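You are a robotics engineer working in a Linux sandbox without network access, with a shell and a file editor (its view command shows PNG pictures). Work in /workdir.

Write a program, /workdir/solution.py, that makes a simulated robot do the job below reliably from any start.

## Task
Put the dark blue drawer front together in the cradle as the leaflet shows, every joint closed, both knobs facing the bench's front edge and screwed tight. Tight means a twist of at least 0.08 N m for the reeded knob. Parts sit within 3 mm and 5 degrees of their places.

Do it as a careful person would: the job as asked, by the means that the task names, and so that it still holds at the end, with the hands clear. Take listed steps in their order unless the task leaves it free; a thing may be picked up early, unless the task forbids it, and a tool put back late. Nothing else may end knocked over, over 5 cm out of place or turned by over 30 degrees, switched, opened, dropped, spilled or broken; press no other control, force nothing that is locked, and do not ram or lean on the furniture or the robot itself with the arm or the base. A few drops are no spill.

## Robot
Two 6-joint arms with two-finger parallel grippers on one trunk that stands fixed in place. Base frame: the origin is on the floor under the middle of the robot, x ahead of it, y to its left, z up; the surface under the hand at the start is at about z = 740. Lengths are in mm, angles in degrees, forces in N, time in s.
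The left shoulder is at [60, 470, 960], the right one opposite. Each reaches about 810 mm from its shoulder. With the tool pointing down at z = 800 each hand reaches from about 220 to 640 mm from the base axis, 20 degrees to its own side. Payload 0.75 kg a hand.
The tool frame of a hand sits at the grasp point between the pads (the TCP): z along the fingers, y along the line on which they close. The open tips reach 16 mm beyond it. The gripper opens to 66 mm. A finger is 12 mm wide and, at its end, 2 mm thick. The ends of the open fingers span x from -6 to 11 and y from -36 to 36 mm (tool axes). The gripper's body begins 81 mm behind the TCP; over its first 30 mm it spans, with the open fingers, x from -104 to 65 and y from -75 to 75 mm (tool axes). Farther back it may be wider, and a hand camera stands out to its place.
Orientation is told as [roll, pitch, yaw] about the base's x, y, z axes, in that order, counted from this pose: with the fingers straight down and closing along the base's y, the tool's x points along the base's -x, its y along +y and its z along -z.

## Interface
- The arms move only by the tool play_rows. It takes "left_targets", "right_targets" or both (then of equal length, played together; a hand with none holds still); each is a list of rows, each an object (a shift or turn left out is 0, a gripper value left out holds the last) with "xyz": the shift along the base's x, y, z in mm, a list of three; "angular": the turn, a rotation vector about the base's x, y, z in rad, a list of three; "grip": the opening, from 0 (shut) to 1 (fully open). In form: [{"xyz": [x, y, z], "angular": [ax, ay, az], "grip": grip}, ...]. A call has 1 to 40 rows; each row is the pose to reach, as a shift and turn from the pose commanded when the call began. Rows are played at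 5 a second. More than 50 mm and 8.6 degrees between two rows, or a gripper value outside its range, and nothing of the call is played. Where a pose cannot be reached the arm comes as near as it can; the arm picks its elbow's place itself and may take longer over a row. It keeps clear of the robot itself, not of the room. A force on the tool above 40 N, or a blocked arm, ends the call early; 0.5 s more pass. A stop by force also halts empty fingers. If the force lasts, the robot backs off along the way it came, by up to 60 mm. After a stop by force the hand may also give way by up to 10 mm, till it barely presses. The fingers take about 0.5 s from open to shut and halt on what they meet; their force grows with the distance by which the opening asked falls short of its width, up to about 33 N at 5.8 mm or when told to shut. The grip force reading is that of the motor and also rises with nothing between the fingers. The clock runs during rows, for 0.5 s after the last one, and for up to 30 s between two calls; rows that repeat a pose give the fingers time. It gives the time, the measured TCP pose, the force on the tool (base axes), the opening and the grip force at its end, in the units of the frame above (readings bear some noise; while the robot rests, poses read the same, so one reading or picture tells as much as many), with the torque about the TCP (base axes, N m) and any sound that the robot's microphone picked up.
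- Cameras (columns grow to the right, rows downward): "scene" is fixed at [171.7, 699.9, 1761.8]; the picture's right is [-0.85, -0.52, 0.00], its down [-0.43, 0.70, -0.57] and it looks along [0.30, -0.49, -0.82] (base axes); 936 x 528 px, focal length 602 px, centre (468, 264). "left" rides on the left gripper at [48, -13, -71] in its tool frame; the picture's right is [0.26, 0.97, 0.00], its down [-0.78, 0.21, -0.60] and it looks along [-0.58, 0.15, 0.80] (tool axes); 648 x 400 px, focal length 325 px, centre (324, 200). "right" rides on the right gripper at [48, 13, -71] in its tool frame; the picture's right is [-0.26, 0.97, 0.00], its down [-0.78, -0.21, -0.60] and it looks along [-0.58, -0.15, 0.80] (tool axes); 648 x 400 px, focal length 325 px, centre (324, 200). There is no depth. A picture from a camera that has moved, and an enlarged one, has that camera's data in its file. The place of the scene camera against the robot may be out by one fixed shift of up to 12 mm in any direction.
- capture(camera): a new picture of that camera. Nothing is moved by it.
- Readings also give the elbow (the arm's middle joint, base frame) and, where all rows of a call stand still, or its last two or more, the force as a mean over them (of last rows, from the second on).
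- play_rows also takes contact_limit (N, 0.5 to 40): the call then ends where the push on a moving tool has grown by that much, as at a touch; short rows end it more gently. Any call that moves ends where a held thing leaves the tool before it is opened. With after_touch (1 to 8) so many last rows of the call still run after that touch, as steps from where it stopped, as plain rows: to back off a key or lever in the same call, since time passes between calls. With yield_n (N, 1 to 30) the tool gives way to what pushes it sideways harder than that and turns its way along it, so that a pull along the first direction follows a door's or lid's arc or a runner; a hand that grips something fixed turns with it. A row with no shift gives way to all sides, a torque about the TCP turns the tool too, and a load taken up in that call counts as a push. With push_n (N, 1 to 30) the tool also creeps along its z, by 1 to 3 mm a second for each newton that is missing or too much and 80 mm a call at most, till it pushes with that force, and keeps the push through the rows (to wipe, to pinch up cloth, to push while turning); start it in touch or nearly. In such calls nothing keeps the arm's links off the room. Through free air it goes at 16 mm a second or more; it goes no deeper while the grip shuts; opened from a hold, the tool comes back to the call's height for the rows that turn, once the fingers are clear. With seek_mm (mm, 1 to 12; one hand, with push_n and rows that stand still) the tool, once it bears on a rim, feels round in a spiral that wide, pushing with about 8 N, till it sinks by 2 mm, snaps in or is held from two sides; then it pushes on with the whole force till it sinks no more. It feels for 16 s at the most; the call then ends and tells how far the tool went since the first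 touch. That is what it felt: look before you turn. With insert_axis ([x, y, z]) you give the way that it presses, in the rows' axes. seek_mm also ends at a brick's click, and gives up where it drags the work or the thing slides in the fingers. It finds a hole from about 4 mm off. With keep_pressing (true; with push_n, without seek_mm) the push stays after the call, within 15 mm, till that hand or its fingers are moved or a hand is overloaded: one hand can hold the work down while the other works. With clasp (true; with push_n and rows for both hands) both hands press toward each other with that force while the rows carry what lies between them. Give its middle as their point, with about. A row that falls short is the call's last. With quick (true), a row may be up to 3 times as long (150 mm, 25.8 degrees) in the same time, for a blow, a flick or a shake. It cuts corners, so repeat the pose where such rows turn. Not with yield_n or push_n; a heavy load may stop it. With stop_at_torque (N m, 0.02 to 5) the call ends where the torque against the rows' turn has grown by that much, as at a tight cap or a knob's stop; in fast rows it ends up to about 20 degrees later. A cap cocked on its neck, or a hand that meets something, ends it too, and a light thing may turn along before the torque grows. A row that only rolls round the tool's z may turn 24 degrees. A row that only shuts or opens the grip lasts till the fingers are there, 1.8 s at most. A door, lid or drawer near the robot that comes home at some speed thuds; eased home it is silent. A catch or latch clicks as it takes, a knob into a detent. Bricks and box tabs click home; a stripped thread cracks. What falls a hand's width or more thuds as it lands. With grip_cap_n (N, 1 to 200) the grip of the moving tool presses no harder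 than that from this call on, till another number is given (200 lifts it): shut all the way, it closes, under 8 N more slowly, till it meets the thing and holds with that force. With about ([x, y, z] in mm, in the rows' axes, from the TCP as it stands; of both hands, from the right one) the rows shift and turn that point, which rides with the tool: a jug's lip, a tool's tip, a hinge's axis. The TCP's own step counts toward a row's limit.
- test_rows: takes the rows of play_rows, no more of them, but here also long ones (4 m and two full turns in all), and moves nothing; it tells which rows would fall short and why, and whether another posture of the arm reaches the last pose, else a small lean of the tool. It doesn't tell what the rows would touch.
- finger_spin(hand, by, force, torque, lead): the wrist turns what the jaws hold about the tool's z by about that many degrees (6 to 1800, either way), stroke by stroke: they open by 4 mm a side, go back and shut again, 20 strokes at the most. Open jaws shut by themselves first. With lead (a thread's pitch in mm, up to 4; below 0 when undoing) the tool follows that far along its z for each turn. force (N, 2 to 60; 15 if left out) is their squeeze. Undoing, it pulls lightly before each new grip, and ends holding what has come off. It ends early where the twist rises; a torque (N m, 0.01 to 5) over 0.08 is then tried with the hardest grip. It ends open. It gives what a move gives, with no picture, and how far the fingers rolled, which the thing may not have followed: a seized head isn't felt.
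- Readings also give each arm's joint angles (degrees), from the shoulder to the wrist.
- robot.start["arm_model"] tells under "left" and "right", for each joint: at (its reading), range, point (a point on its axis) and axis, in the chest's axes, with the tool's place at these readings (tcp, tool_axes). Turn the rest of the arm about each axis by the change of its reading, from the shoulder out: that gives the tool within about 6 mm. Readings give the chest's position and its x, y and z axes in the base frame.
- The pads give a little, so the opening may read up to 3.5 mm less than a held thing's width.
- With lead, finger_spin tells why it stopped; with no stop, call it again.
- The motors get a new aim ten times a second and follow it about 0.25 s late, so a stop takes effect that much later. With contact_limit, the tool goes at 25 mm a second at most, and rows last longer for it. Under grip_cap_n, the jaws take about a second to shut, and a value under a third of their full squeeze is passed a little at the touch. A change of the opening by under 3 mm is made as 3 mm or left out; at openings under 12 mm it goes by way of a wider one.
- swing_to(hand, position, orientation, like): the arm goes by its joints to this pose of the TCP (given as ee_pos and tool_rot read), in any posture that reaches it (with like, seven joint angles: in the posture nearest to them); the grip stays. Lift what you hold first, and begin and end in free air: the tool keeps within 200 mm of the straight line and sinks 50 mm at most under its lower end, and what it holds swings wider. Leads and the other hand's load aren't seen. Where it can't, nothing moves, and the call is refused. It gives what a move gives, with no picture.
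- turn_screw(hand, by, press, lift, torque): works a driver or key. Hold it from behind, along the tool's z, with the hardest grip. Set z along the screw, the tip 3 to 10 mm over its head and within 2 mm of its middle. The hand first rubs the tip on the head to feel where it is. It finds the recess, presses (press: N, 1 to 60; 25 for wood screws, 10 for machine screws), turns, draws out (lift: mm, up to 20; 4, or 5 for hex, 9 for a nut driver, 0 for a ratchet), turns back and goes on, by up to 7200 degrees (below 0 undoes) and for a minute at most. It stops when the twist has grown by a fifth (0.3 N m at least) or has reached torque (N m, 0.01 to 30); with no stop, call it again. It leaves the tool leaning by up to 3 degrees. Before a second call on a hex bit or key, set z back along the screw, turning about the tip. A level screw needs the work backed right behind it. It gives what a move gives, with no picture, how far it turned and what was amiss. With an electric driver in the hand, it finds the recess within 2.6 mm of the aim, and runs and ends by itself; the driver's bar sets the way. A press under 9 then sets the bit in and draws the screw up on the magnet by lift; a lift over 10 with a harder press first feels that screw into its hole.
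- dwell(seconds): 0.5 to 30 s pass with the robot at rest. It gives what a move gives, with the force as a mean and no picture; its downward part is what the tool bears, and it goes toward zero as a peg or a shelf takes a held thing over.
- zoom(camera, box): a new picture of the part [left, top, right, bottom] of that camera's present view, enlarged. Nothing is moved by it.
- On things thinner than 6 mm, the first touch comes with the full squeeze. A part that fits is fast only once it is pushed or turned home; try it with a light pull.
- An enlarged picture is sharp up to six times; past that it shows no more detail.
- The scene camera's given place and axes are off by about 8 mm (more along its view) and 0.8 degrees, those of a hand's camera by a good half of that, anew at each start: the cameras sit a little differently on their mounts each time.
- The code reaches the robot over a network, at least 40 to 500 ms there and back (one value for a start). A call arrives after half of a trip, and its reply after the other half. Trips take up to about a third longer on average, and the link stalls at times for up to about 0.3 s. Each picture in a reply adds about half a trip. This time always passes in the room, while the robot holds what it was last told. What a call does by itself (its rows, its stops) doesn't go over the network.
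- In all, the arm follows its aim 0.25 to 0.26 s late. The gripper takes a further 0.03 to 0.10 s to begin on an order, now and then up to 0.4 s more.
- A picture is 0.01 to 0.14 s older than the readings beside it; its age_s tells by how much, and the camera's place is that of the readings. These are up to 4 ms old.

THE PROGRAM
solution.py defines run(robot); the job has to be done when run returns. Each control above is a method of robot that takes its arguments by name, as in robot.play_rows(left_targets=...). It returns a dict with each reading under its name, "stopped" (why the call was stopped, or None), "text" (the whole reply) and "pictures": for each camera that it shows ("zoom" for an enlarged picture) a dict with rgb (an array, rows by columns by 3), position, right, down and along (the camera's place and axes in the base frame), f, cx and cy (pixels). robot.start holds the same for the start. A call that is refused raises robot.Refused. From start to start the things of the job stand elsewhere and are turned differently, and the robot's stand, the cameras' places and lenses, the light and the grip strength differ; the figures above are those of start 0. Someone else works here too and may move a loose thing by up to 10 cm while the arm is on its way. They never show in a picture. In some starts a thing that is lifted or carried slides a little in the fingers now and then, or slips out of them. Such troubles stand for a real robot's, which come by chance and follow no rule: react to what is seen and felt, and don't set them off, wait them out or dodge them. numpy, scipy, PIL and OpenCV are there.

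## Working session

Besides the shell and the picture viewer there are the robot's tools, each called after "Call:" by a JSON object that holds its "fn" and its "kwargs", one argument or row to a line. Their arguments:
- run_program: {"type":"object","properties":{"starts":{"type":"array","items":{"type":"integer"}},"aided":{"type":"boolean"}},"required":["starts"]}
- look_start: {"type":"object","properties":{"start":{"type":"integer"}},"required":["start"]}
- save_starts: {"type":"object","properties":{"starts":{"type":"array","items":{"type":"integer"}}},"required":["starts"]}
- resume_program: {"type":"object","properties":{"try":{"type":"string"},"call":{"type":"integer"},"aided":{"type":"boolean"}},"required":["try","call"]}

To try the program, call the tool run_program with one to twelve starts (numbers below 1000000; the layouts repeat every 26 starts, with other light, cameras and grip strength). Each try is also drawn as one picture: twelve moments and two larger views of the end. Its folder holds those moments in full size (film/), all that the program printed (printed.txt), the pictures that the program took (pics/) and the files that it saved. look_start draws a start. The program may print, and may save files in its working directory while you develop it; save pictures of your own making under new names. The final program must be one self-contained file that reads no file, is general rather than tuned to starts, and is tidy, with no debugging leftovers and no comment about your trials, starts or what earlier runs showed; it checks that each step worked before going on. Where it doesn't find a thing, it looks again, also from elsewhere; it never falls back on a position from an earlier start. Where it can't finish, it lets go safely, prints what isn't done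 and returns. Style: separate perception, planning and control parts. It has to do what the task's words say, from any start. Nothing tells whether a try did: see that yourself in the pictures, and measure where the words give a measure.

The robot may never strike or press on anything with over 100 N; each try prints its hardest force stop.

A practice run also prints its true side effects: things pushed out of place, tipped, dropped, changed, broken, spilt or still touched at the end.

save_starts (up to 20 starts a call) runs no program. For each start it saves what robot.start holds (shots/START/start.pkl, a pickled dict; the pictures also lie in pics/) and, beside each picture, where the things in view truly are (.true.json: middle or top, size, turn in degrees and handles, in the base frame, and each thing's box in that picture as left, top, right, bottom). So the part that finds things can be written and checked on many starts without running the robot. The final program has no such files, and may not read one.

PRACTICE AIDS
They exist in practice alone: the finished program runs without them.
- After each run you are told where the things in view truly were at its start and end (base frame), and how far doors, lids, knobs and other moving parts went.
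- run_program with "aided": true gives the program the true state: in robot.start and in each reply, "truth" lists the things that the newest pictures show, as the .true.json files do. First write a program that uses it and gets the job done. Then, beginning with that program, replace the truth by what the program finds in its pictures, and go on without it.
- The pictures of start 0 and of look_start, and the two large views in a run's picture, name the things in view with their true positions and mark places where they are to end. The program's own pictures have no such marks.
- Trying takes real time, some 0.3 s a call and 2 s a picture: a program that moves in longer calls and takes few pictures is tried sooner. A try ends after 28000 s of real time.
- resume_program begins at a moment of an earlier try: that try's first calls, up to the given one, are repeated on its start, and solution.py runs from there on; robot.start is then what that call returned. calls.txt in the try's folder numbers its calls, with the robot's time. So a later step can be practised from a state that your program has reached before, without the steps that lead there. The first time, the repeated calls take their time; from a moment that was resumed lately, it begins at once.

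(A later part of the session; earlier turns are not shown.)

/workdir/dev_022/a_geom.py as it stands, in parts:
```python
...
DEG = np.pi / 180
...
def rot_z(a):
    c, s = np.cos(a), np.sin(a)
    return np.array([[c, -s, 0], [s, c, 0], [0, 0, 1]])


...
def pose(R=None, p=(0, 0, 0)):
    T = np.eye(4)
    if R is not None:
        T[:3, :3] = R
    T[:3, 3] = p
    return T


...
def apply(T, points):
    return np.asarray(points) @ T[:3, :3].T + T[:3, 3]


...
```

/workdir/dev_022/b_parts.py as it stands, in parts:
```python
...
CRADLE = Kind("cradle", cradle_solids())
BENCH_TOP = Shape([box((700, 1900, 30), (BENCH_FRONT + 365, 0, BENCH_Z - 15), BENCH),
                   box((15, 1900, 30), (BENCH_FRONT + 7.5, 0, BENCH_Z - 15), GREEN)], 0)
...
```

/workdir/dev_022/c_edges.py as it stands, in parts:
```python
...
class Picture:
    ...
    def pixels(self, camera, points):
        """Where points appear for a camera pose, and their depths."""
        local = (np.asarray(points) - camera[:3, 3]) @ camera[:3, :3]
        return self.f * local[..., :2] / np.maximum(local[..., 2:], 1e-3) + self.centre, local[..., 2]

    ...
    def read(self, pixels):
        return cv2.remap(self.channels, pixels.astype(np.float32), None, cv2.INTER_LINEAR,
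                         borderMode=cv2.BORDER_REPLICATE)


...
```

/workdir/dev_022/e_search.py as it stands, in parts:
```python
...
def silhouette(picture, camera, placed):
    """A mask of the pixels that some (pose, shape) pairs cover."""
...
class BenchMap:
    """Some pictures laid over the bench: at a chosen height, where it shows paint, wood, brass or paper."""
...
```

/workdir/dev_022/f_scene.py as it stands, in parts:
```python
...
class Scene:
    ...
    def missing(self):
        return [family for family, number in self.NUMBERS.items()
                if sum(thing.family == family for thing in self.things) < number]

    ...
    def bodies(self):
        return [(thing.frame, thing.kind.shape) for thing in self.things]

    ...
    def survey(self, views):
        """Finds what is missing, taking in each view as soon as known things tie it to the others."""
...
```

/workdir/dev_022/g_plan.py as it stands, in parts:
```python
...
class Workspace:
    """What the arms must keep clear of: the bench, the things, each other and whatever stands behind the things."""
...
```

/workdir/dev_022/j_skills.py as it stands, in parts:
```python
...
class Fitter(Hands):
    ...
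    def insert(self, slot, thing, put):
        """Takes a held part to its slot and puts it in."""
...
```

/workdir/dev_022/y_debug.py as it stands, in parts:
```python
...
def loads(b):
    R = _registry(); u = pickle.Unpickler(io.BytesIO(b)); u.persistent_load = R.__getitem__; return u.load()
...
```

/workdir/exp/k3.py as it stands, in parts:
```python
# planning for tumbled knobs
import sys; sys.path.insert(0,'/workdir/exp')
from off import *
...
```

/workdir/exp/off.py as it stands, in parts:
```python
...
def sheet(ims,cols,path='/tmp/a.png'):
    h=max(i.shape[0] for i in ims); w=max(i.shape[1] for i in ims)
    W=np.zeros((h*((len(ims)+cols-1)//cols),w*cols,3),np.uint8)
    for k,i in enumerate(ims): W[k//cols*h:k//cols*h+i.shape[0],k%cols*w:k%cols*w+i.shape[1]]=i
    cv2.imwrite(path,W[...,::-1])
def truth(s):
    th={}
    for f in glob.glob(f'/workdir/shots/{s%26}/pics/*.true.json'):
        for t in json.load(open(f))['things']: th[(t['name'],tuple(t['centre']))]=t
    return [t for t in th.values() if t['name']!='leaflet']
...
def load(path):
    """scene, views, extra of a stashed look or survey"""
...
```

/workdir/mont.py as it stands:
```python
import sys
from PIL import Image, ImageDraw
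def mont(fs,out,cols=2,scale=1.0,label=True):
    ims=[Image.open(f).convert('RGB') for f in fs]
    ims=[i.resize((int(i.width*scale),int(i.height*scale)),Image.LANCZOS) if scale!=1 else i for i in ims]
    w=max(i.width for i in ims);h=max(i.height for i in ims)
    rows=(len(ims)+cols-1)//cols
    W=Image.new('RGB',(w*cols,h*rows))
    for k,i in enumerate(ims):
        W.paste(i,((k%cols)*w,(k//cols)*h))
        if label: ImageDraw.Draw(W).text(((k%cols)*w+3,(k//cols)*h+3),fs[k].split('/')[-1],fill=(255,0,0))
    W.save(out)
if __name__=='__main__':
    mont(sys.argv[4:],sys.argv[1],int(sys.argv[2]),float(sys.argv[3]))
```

View /tmp/a.png

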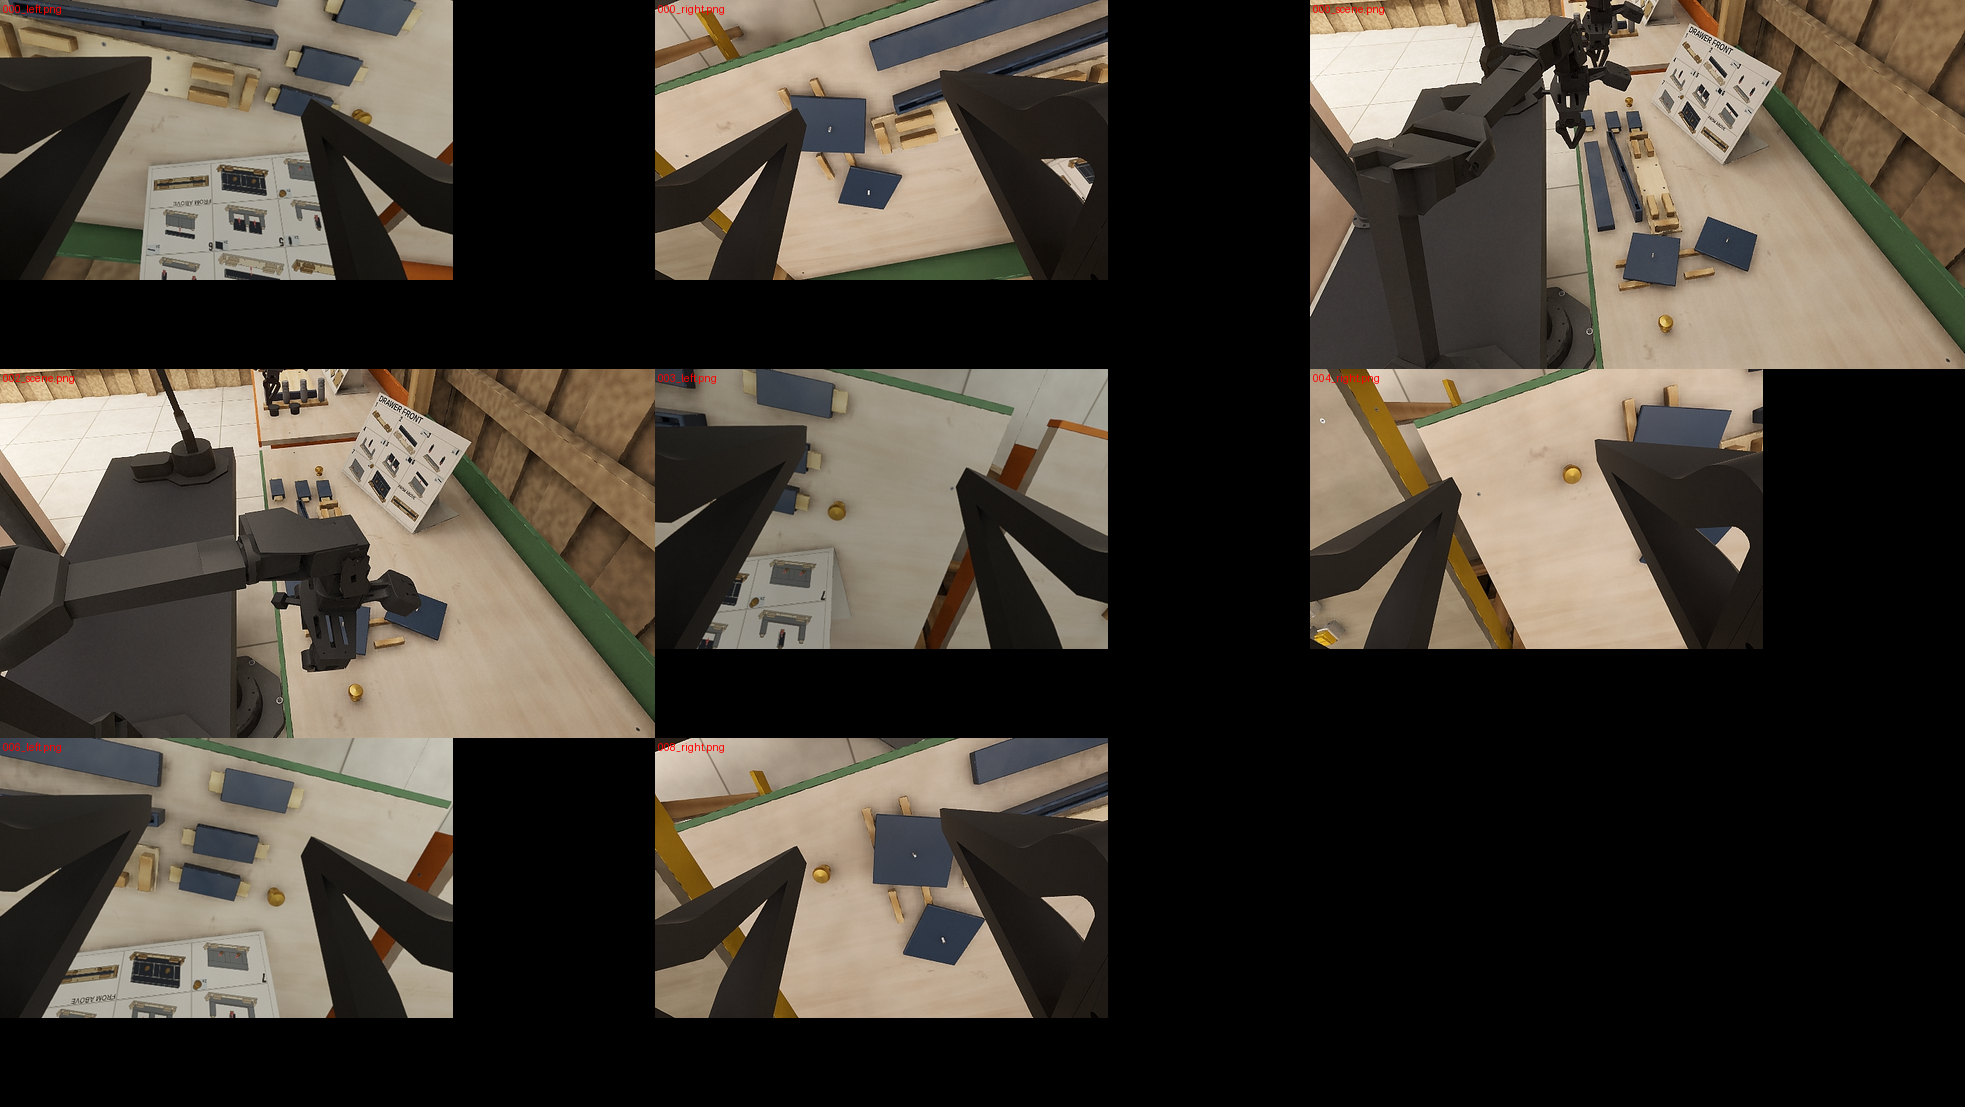

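```bash
cd /workdir && grep -n "knob" runs/022_start25/log.txt | grep -v "knob lift" | sed -n '1,12p;40,80p' | cut -c1-260; ls runs/022_start25/look07[1-6]*.jpg runs/022_start25/look049*.jpg; python3 mont.py /tmp/a.png 3 1 runs/022_start25/look049[13].jpg runs/022_start25/look0719.jpg runs/022_start25/look0747.jpg runs/022_start25/look0765.jpg
```

```text
305:[489 632] PICK knob 350 left w30 at[-11.  -0.  -0.] z[-1.  0.  0.] x[ 0.  1. -0.] cost 2.5 q [  -1.   28.  103.  -11.   45. -104.] left knob
306:[491 642]     look knob 350 d9.3/17.6 11/11 11/29 20/28 20/28 10/30 28/29   ERR [-3.   1.4 12.5]
307:[493 644]     look knob 350 d0.2/0.0 32/35 16/34 12/30 15/31 14/32 20/32 15/31 15/34 19/33 LOST  ERR [-2.9  1.6 12.6]
308:[493 644] SETBACK Lost("the knob isn't where it should be") ['fill', 'pick', 'close_on', 'find', 'expect']
312:[509 672] PICK knob 252 right w30 at[-29.  -0.  -0.] z[1. 0. 0.] x[ 0.  0. -1.] cost 6.1 q [ 25.  16. 120.  -0.  43.  -6.] left knob
313:[511 680]     look knob 252 d2.1/0.6 3/5 39/47 37/45   ERR [ 0.8 -1.5  0.4]
314:[513 682]     look knob 252 d0.2/0.4 2/2 53/61 53/58   ERR [ 0.9 -1.7  0.4]
315:[518 687]     look knob 252 d3.8/4.2 0/0 53/56   ERR [ 1.8 -1.2  0.4]
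317:[518 687] INSERT right knob right cost 1.2 q [  66.   54.   75. -106.   68.   12.]
318:[520 696]     look knob 252 d3.1/2.7 47/58 43/56 51/57   ERR [1.4 1.  0.5]
319:[524 706]     look knob 252 d0.6/0.7 144/164 94/100   ERR [0.4 1.5 0.5]
321:[527 708]     look knob 252 d0.3/0.8 135/155 90/100 89/99   ERR [0.1 1.  0.3]
386:[628 785]     look knob 252 d0.6/0.3 34/38 46/56 47/55   ERR [-0.4  2.  -1.5]
393:[635 808]     look knob 252 d1.3/0.3 50/53 59/69 59/70   ERR [-0.7  1.1 -0.2]
400:[642 832]     look knob 252 d0.9/0.4 54/56 56/68 56/69   ERR [-0.5  1.5 -0.2]
406:[649 846]     look knob 252 d1.1/0.5 36/50 55/67 57/67   ERR [-14.4   2.7  -1.3]
419:[663 862]     look knob 252 d1.0/0.3 51/51 56/67 56/68   ERR [-13.8   2.4  -1.2]
432:[677 878]     look knob 252 d0.6/0.5 44/45 56/66 56/66   ERR [-15.    1.8  -1.5]
451:[696 899]     look knob 252 d0.3/0.0 43/47 54/67 54/67   ERR [-13.8   1.7  -1.6]
467:[717 932] PICK knob 416 left w30 at[-24.  -0.   8.] z[ 0.3  0.  -1. ] x[1.  0.  0.3] cost 7.1 q [ -5.  31.  95.   2.  55. -25.] left knob
468:[719 942]     look knob 416 d0.0/0.0 0/0 12/43 12/41 13/43 11/41 11/42 12/42 14/37 11/33 LOST  ERR [-4.5 -0.3  1.1]
469:[719 942] SETBACK Lost("the knob isn't where it should be") ['fill', 'pick', 'close_on', 'find', 'expect']
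471:[734 963] survey tied 5 of 8 pa8[530   2 846] ra101[531  81 919] ra104[530  82 773] st117[530 -76 847] cr209[530  81 740] kn252[525   4 845] st307[530 239 848] mu358[530  82 846] pa367[531 162 846] ['knob'] 7s
474:[745 985] PICK knob 527 left w30 at[-30.   1.   2.] z[ 0.9 -0.2 -0.3] x[0.3 0.5 0.8] cost 0.4 q [-29.  32. 109.  56.  54.  97.] left knob
475:[747 993]     look knob 527 d2.6/0.1 54/59 17/48 17/48 18/52 24/47 16/50 22/48 17/48 17/51 LOST  ERR [-1.7  2.4  6.2]
476:[747 993] SETBACK Lost("the knob isn't where it should be") ['fill', 'pick', 'close_on', 'find', 'expect']
480:[763 1020] PICK knob 562 left w30 at[-30.   1.   2.] z[ 0.9 -0.2 -0.3] x[0.3 0.5 0.8] cost 1.6 q [-30.  30. 129.  97.  46.  61.] left knob
481:[765 1028]     look knob 562 d0.8/0.0 58/62 19/50 20/50 22/52 26/51 19/51 17/49 15/45 18/48 LOST  ERR [-0.4  2.8  4.5]
482:[765 1028] SETBACK Lost("the knob isn't where it should be") ['fill', 'pick', 'close_on', 'find', 'expect']
483:[767 1042] END Not done: left knob
runs/022_start25/look0491.jpg
runs/022_start25/look0493.jpg
runs/022_start25/look0716.jpg
runs/022_start25/look0719.jpg
runs/022_start25/look0747.jpg
runs/022_start25/look0765.jpg
```

View /tmp/a.png

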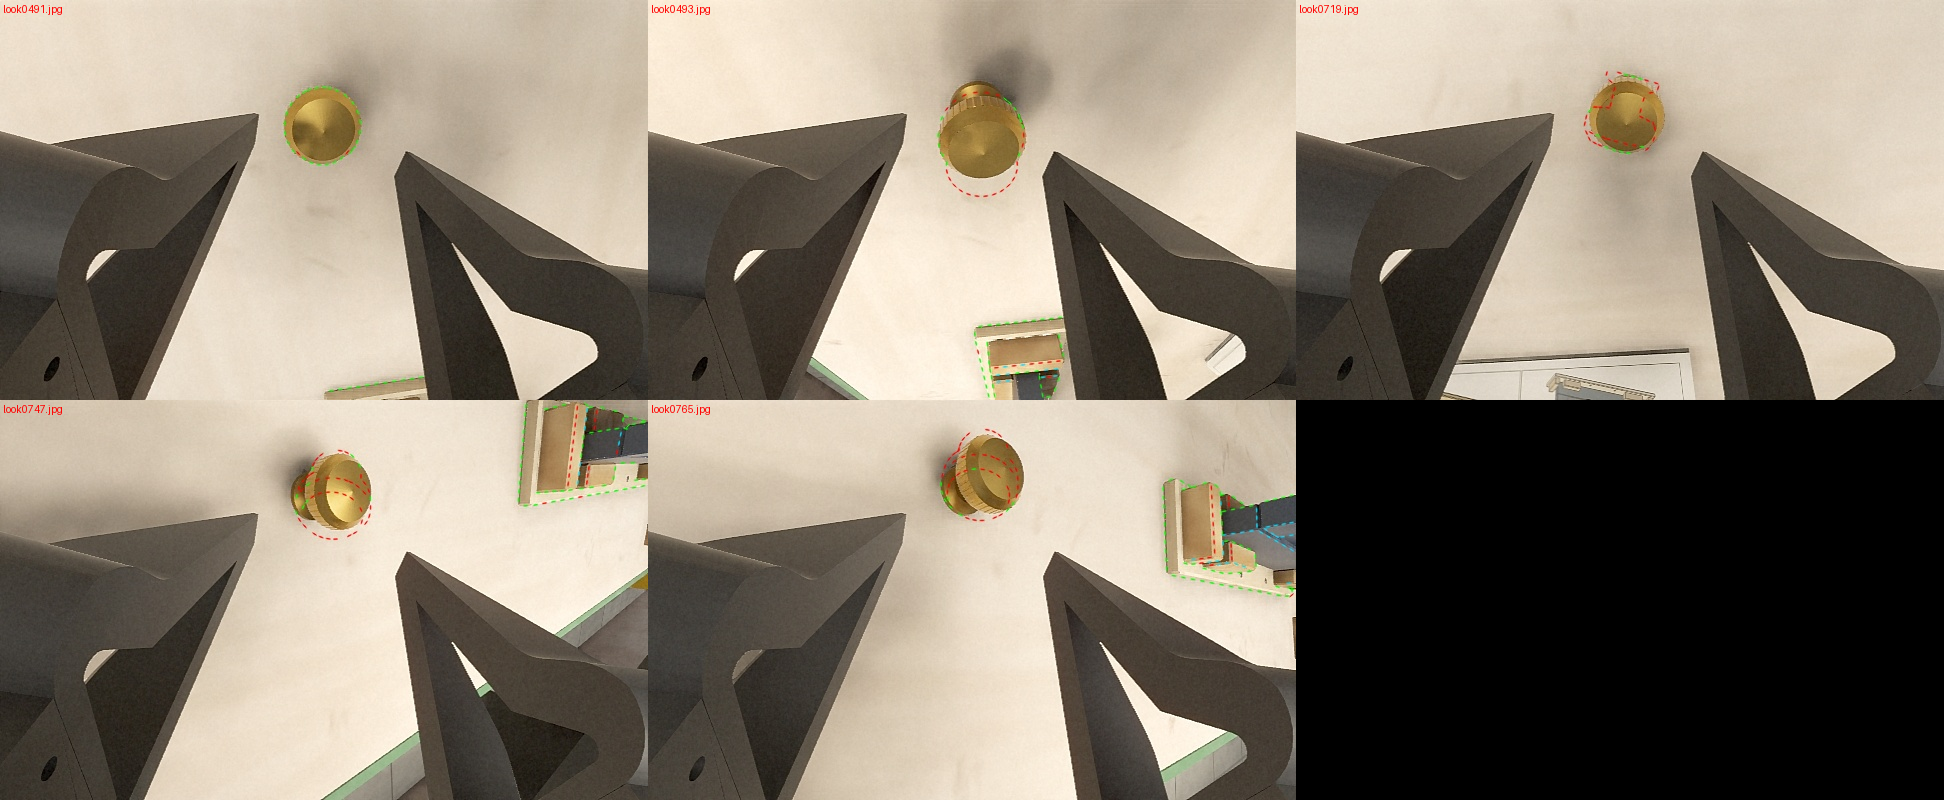

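```bash
cd /workdir && cat > exp/b1.py <<'E'
# the free depth against the true leaflet
import sys; sys.path.insert(0,'/workdir/exp')
from off import *
ims=[]
for s in map(int,sys.argv[2:]):
    d=f'runs/{sys.argv[1]}_start{s}'; fs=sorted(glob.glob(d+'/state*'))
    jobs=(loads(open(f,'rb').read()) for f in fs); job=next((j for j in jobs if j.back is not None),None)
    if not job: continue
    im=np.full((330,800,3),255,np.uint8); P=lambda x,y:(int((800-y)/2),int((900-x)/2))
    if job.bare is not None:
        for i,j in zip(*np.nonzero(job.bare)): im[P(BenchMap.XS[i],BenchMap.YS[j])[::-1][0]%330,P(BenchMap.XS[i],BenchMap.YS[j])[0]%800]=(200,255,200)
    for t in job.scene.things:
        for p in apply(job.scene.pose(t),t.kind.probes): cv2.circle(im,P(*p[:2]),1,(0,0,160),-1)
    cv2.polylines(im,[np.array([P(x,y) for x,y in zip(job.back,Workspace.YS)])],False,(255,0,0),1)
    tr=[x for f in glob.glob(f'shots/{s%26}/pics/*.true.json') for x in json.load(open(f))['things'] if x['name']=='leaflet'][:1]
    for x in tr:
        R=rot_z(x['yaw']*DEG); c=np.array(x['centre']); a,b,_=np.array(x['size'])/2
        cv2.polylines(im,[np.array([P(*(c+R@(u*a,v*b,0))[:2]) for u,v in((1,1),(1,-1),(-1,-1),(-1,1))])],True,(0,0,0),2)
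    cv2.putText(im,str(s),(10,320),0,1,(0,0,0),2); ims.append(im)
sheet(ims,2)
E
python3 exp/b1.py 022 14 15 16 17 18 19 20 21 22 23 25; ls runs/022_start15/film runs/022_start18/film
```

```text
runs/022_start15/film:
00_0s.png
01_47s.png
02_99s.png
03_161s.png
04_256s.png
05_380s.png
06_485s.png
07_545s.png
08_598s.png
09_654s.png
10_717s.png
11_777s.png

runs/022_start18/film:
00_0s.png
01_55s.png
02_108s.png
03_194s.png
04_322s.png
05_472s.png
06_603s.png
07_684s.png
08_844s.png
09_1103s.png
10_1364s.png
11_1634s.png
```

View /tmp/a.png

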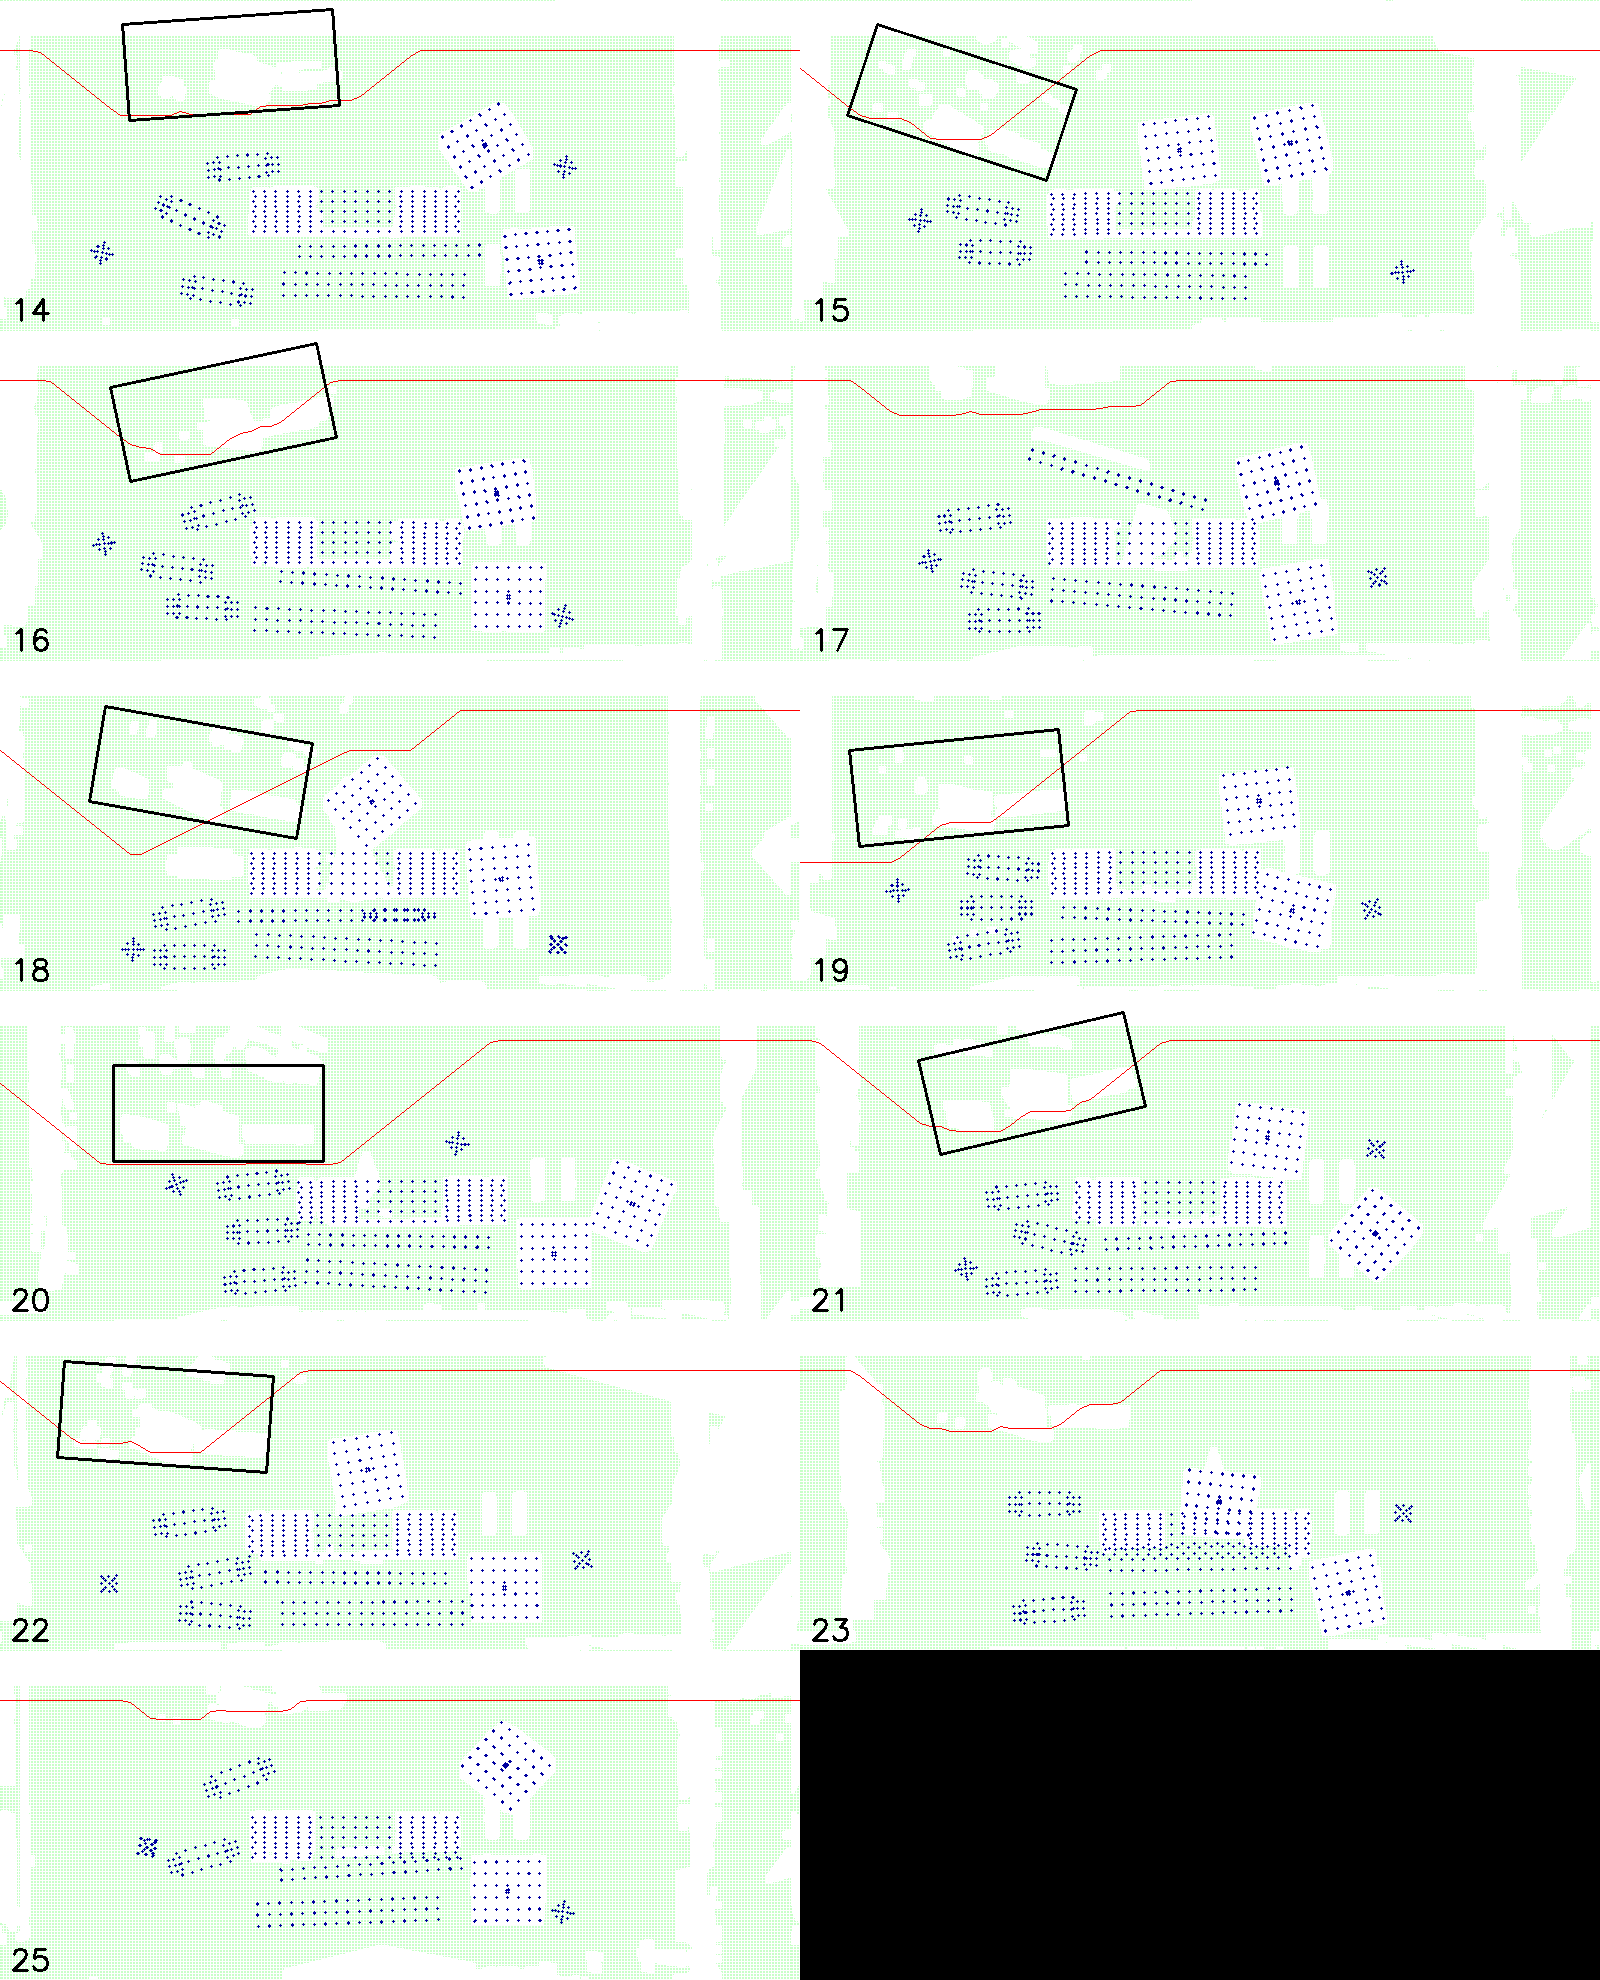

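```bash
cd /workdir && sed -n 20,60p exp/off.py; sed -n 1,60p dev/c_edges.py; cat > exp/l1.py <<'E'
import sys; sys.path.insert(0,'/workdir/exp')
from off import *
ims=[]
for s in (14,15,18,20):
    S,V,_=load(sorted(glob.glob(f'runs/022_start{s}/survey*.pkl'))[0]); tied=S.survey(V)
    x=[x for f in glob.glob(f'shots/{s%26}/pics/*.true.json') for x in json.load(open(f))['things'] if x['name']=='leaflet'][0]
    T=pose(rot_z((x['yaw']+90)*DEG),(*x['centre'][:2],740))
    for v in [V[0],V[1],V[3]]:
        im=np.ascontiguousarray(v.picture.rgb.copy()); C=S.belief.pose(v.camera)
        q=np.array([(-96.5,-210,0),(-96.5,210,0),(38,210,265),(38,-210,265)]); px,d=v.picture.pixels(C,apply(T,q))
        cv2.polylines(im,[px.astype(np.int32)],True,(255,0,0),1); ims.append(cv2.resize(im,(648,int(648*im.shape[0]/im.shape[1]))))
sheet(ims,3)
E
python3 exp/l1.py
```

```text
def truth(s):
    th={}
    for f in glob.glob(f'/workdir/shots/{s%26}/pics/*.true.json'):
        for t in json.load(open(f))['things']: th[(t['name'],tuple(t['centre']))]=t
    return [t for t in th.values() if t['name']!='leaflet']
def compare(S,s):
    tr=truth(s); o=[]
    for t in S.things:
        T=S.pose(t); c=apply(T,(t.kind.probes.min(0)+t.kind.probes.max(0))/2)
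        if t.family=='cradle': o.append('cradle %s %.1f'%(T[:2,3].round(1),np.degrees(np.arctan2(T[1,0],T[0,0])))); continue
        m=min(tr,key=lambda x:np.linalg.norm(x['centre']-c)); o.append('%s/%s%s'%(t.family[:2],m['name'].split()[-1][:2],(c-m['centre']).round(0).astype(int)))
    return ' '.join(o)
def readq(r): return {h:joint_angles(h,tool_reading(r,h)) for h in SIDE},{h:r[h+'_grip_width'] for h in SIDE}

def load(path):
    """scene, views, extra of a stashed look or survey"""
    S,V,X=loads(open(path,'rb').read()); d=os.path.dirname(path)
    calls=[int(l.split()[0]) for l in open(d+'/calls.txt') if 'capture' in l or 'zoom' in l]
    files=dict(zip(calls[::-1],sorted(glob.glob(d+'/pics/*.png'),key=lambda f:int(os.path.basename(f).split('_')[0]))[::-1]))
    for v in V:
        f=[files[v.picture.call]]
        rgb=cv2.imread(f[0])[...,::-1]; p=Picture(dict(v.picture.info,rgb=rgb),v.picture.balance); p.rgb=rgb; p.info=v.picture.info; p.call=v.picture.call; v.picture=p
    return S,V,X

# ======================================================================================
# Perception: pictures, and the edges that a model should show in them
# ======================================================================================


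class Picture:
    """A picture as brightness, warmth (red less blue) and green, in units of the bench's brightness."""

    def __init__(self, raw, balance=None):
        rgb = raw["rgb"].astype(np.float32)
        sparse = rgb[::4, ::4].reshape(-1, 3)
        level = sparse.mean(1)
        if balance is None:
            light = sparse[(level >= np.percentile(level, 75)) & (sparse.max(1) < 252)]
            balance = np.median(light / light.mean(1, keepdims=True), axis=0) if len(light) else np.ones(3)
        self.balance = balance
        mix = np.array([[1 / 3, 1 / 3, 1 / 3], [1, 0, -1], [-0.5, 1, -0.5]]) / balance
        mix /= max(np.percentile(level, 90), 110)
        self.channels = cv2.GaussianBlur(cv2.transform(rgb, mix.astype(np.float32)), (0, 0), 0.7)
        self.f, self.centre = raw["f"], np.array([raw["cx"], raw["cy"]]) - 0.5
        self.size = np.array(rgb.shape[1::-1])

    def pixels(self, camera, points):
        """Where points appear for a camera pose, and their depths."""
        local = (np.asarray(points) - camera[:3, 3]) @ camera[:3, :3]
        return self.f * local[..., :2] / np.maximum(local[..., 2:], 1e-3) + self.centre, local[..., 2]

    def rays(self, camera, pixels):
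        """The lines of sight through pixels, scaled to a depth of 1."""
        flat = (pixels - self.centre) / self.f
        return np.concatenate([flat, np.ones_like(flat[..., :1])], axis=-1) @ camera[:3, :3].T

    def shows(self, pixels, margin=0):
        return np.all((pixels >= margin) & (pixels <= self.size - 1 - margin), axis=-1)

    def read(self, pixels):
        return cv2.remap(self.channels, pixels.astype(np.float32), None, cv2.INTER_LINEAR,
                         borderMode=cv2.BORDER_REPLICATE)


def first_hits(eye, rays, placed):
    """For rays from the eye: the depth, body number, solid number and material of what each meets first."""
    depth = np.full(len(rays), np.inf)
    body, part, material = np.full((3, len(rays)), -1)
    directions = unit(rays)
    for b, (T, shape) in enumerate(placed):
        origin = (eye - T[:3, 3]) @ T[:3, :3]
        local = None
        for k, solid in enumerate(shape.solids):
            to_centre = T[:3, :3] @ (solid.centre - origin)
            beyond = to_centre @ to_centre - solid.radius ** 2
            near = np.flatnonzero(directions @ to_centre > (np.sqrt(beyond) if beyond > 0 else -np.inf))
            if not len(near):
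                continue
            if local is None:
                local = rays @ T[:3, :3]
            slope = solid.planes[:, :3] @ local[near].T
            slope[slope == 0] = 1e-12
            t = -(solid.planes[:, :3] @ origin + solid.planes[:, 3])[:, None] / slope
```

View /tmp/a.png

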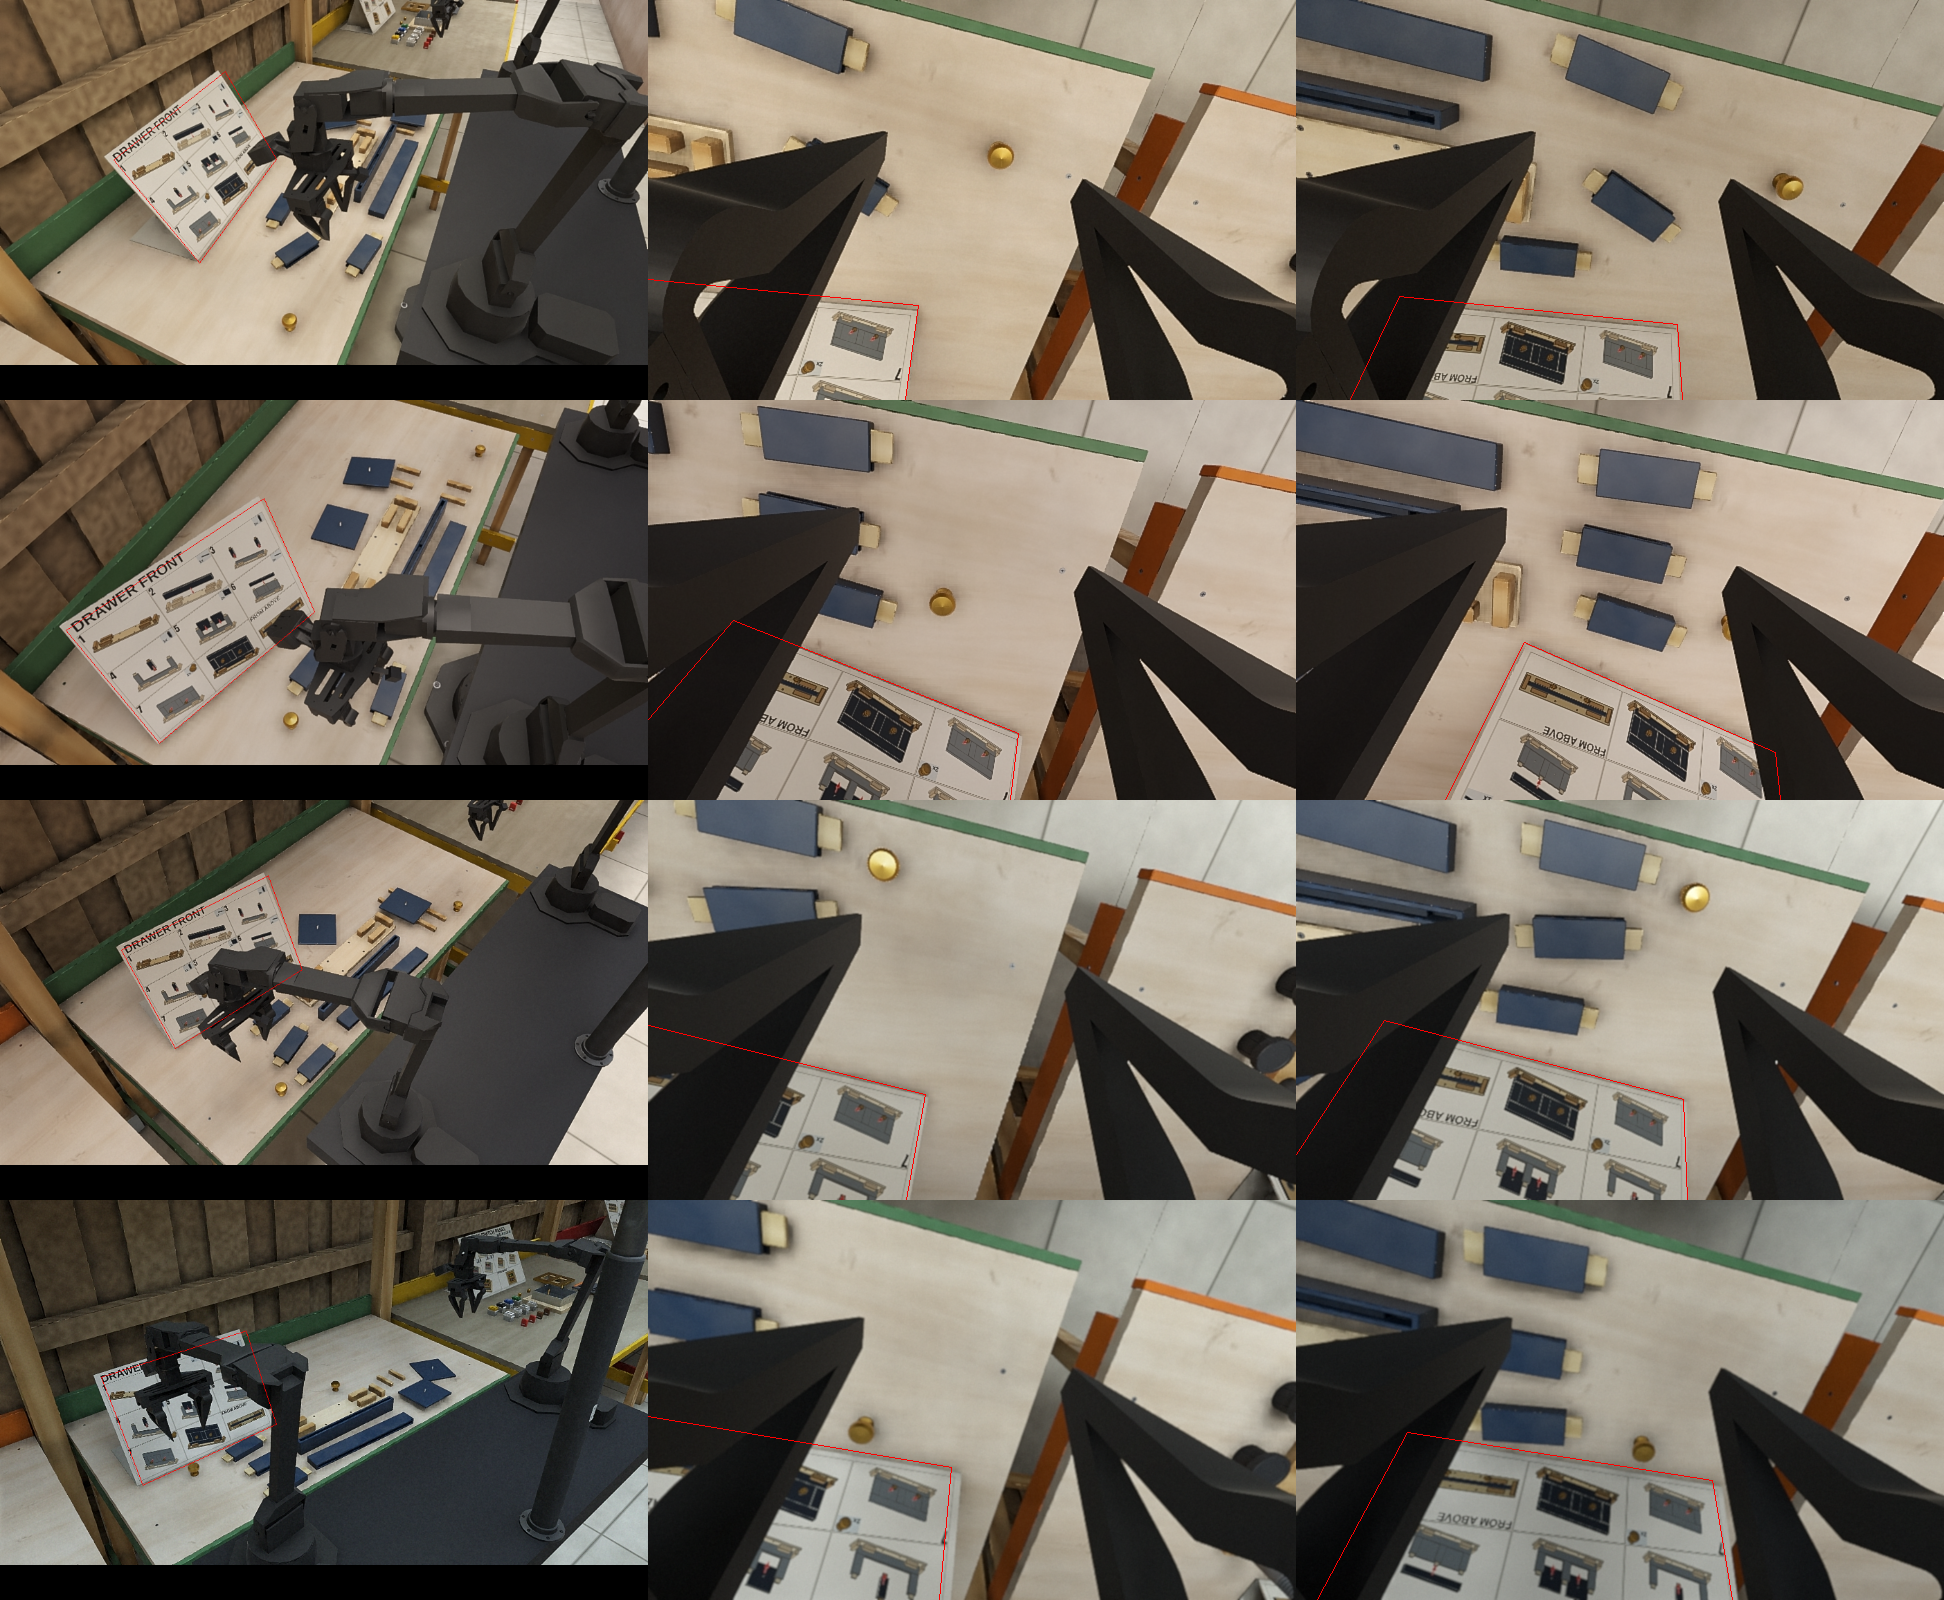

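```bash
cd /workdir && cat > exp/l2.py <<'E'
# caches the tied first surveys
import sys; sys.path.insert(0,'/workdir/exp')
from off import *
for d in sys.argv[1:]:
    S,V,_=load(sorted(glob.glob(d+'/survey*.pkl'))[0]); tied=S.survey(V); s=int(d.split('start')[1])
    sights=[]
    for view in tied:
        camera=S.belief.pose(view.camera); placed=[(S.belief.pose(f),sh) for f,sh in view.bodies+S.bodies() if sh is not BENCH_TOP and sh is not CRADLE.shape]
        sights.append((view.picture.rgb,view.picture.info,camera,silhouette(view.picture,camera,placed)))
    off=np.median([min((x['centre']-apply(S.pose(t),(t.kind.probes.min(0)+t.kind.probes.max(0))/2) for x in truth(s)),key=np.linalg.norm) for t in S.things if t.kind is not CRADLE],axis=0)
    pickle.dump((sights,off),open(f'/tmp/sights{s}.pkl','wb')); print(s,len(tied),off,S.missing(),flush=True)
E
(python3 exp/l2.py runs/020_start{0,1,2,3,4,5,6,7,8,11,12} & python3 exp/l2.py runs/022_start{14,15,16,17,18,19,20,21,22,23,25}; wait)
```

```text
0 8 [ 1.28 -2.58  0.11] []
14 8 [-5.06  1.63  0.22] ['knob']
1 8 [-4.7  -1.46 -0.15] []
15 8 [ 0.02 -1.7  -0.14] []
16 8 [-2.01  2.55  0.14] []
2 8 [-3.76 -2.22  0.08] []
17 8 [-1.75 -4.12 -0.15] []
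3 8 [-0.95  0.85 -0.27] []
18 7 [-0.52 -2.13 -0.07] []
4 8 [ 1.08  2.66 -0.04] []
19 8 [-0.16  1.06 -0.06] []
5 8 [-2.23  0.49  0.23] []
20 8 [-3.77 -7.05 -0.21] []
6 8 [-9.64  4.35 -0.17] []
21 8 [-3.07 -0.35 -0.27] []
7 8 [1.18 1.07 0.3 ] []
22 8 [ 2.23 -5.02 -0.23] []
8 8 [ 1.71 -4.22  0.07] []
23 8 [1.36 0.02 0.53] []
11 8 [ 0.27 -5.26  0.09] []
12 8 [-5.45  1.65 -0.21] []
25 8 [-3.13  0.7  -0.2 ] []
```

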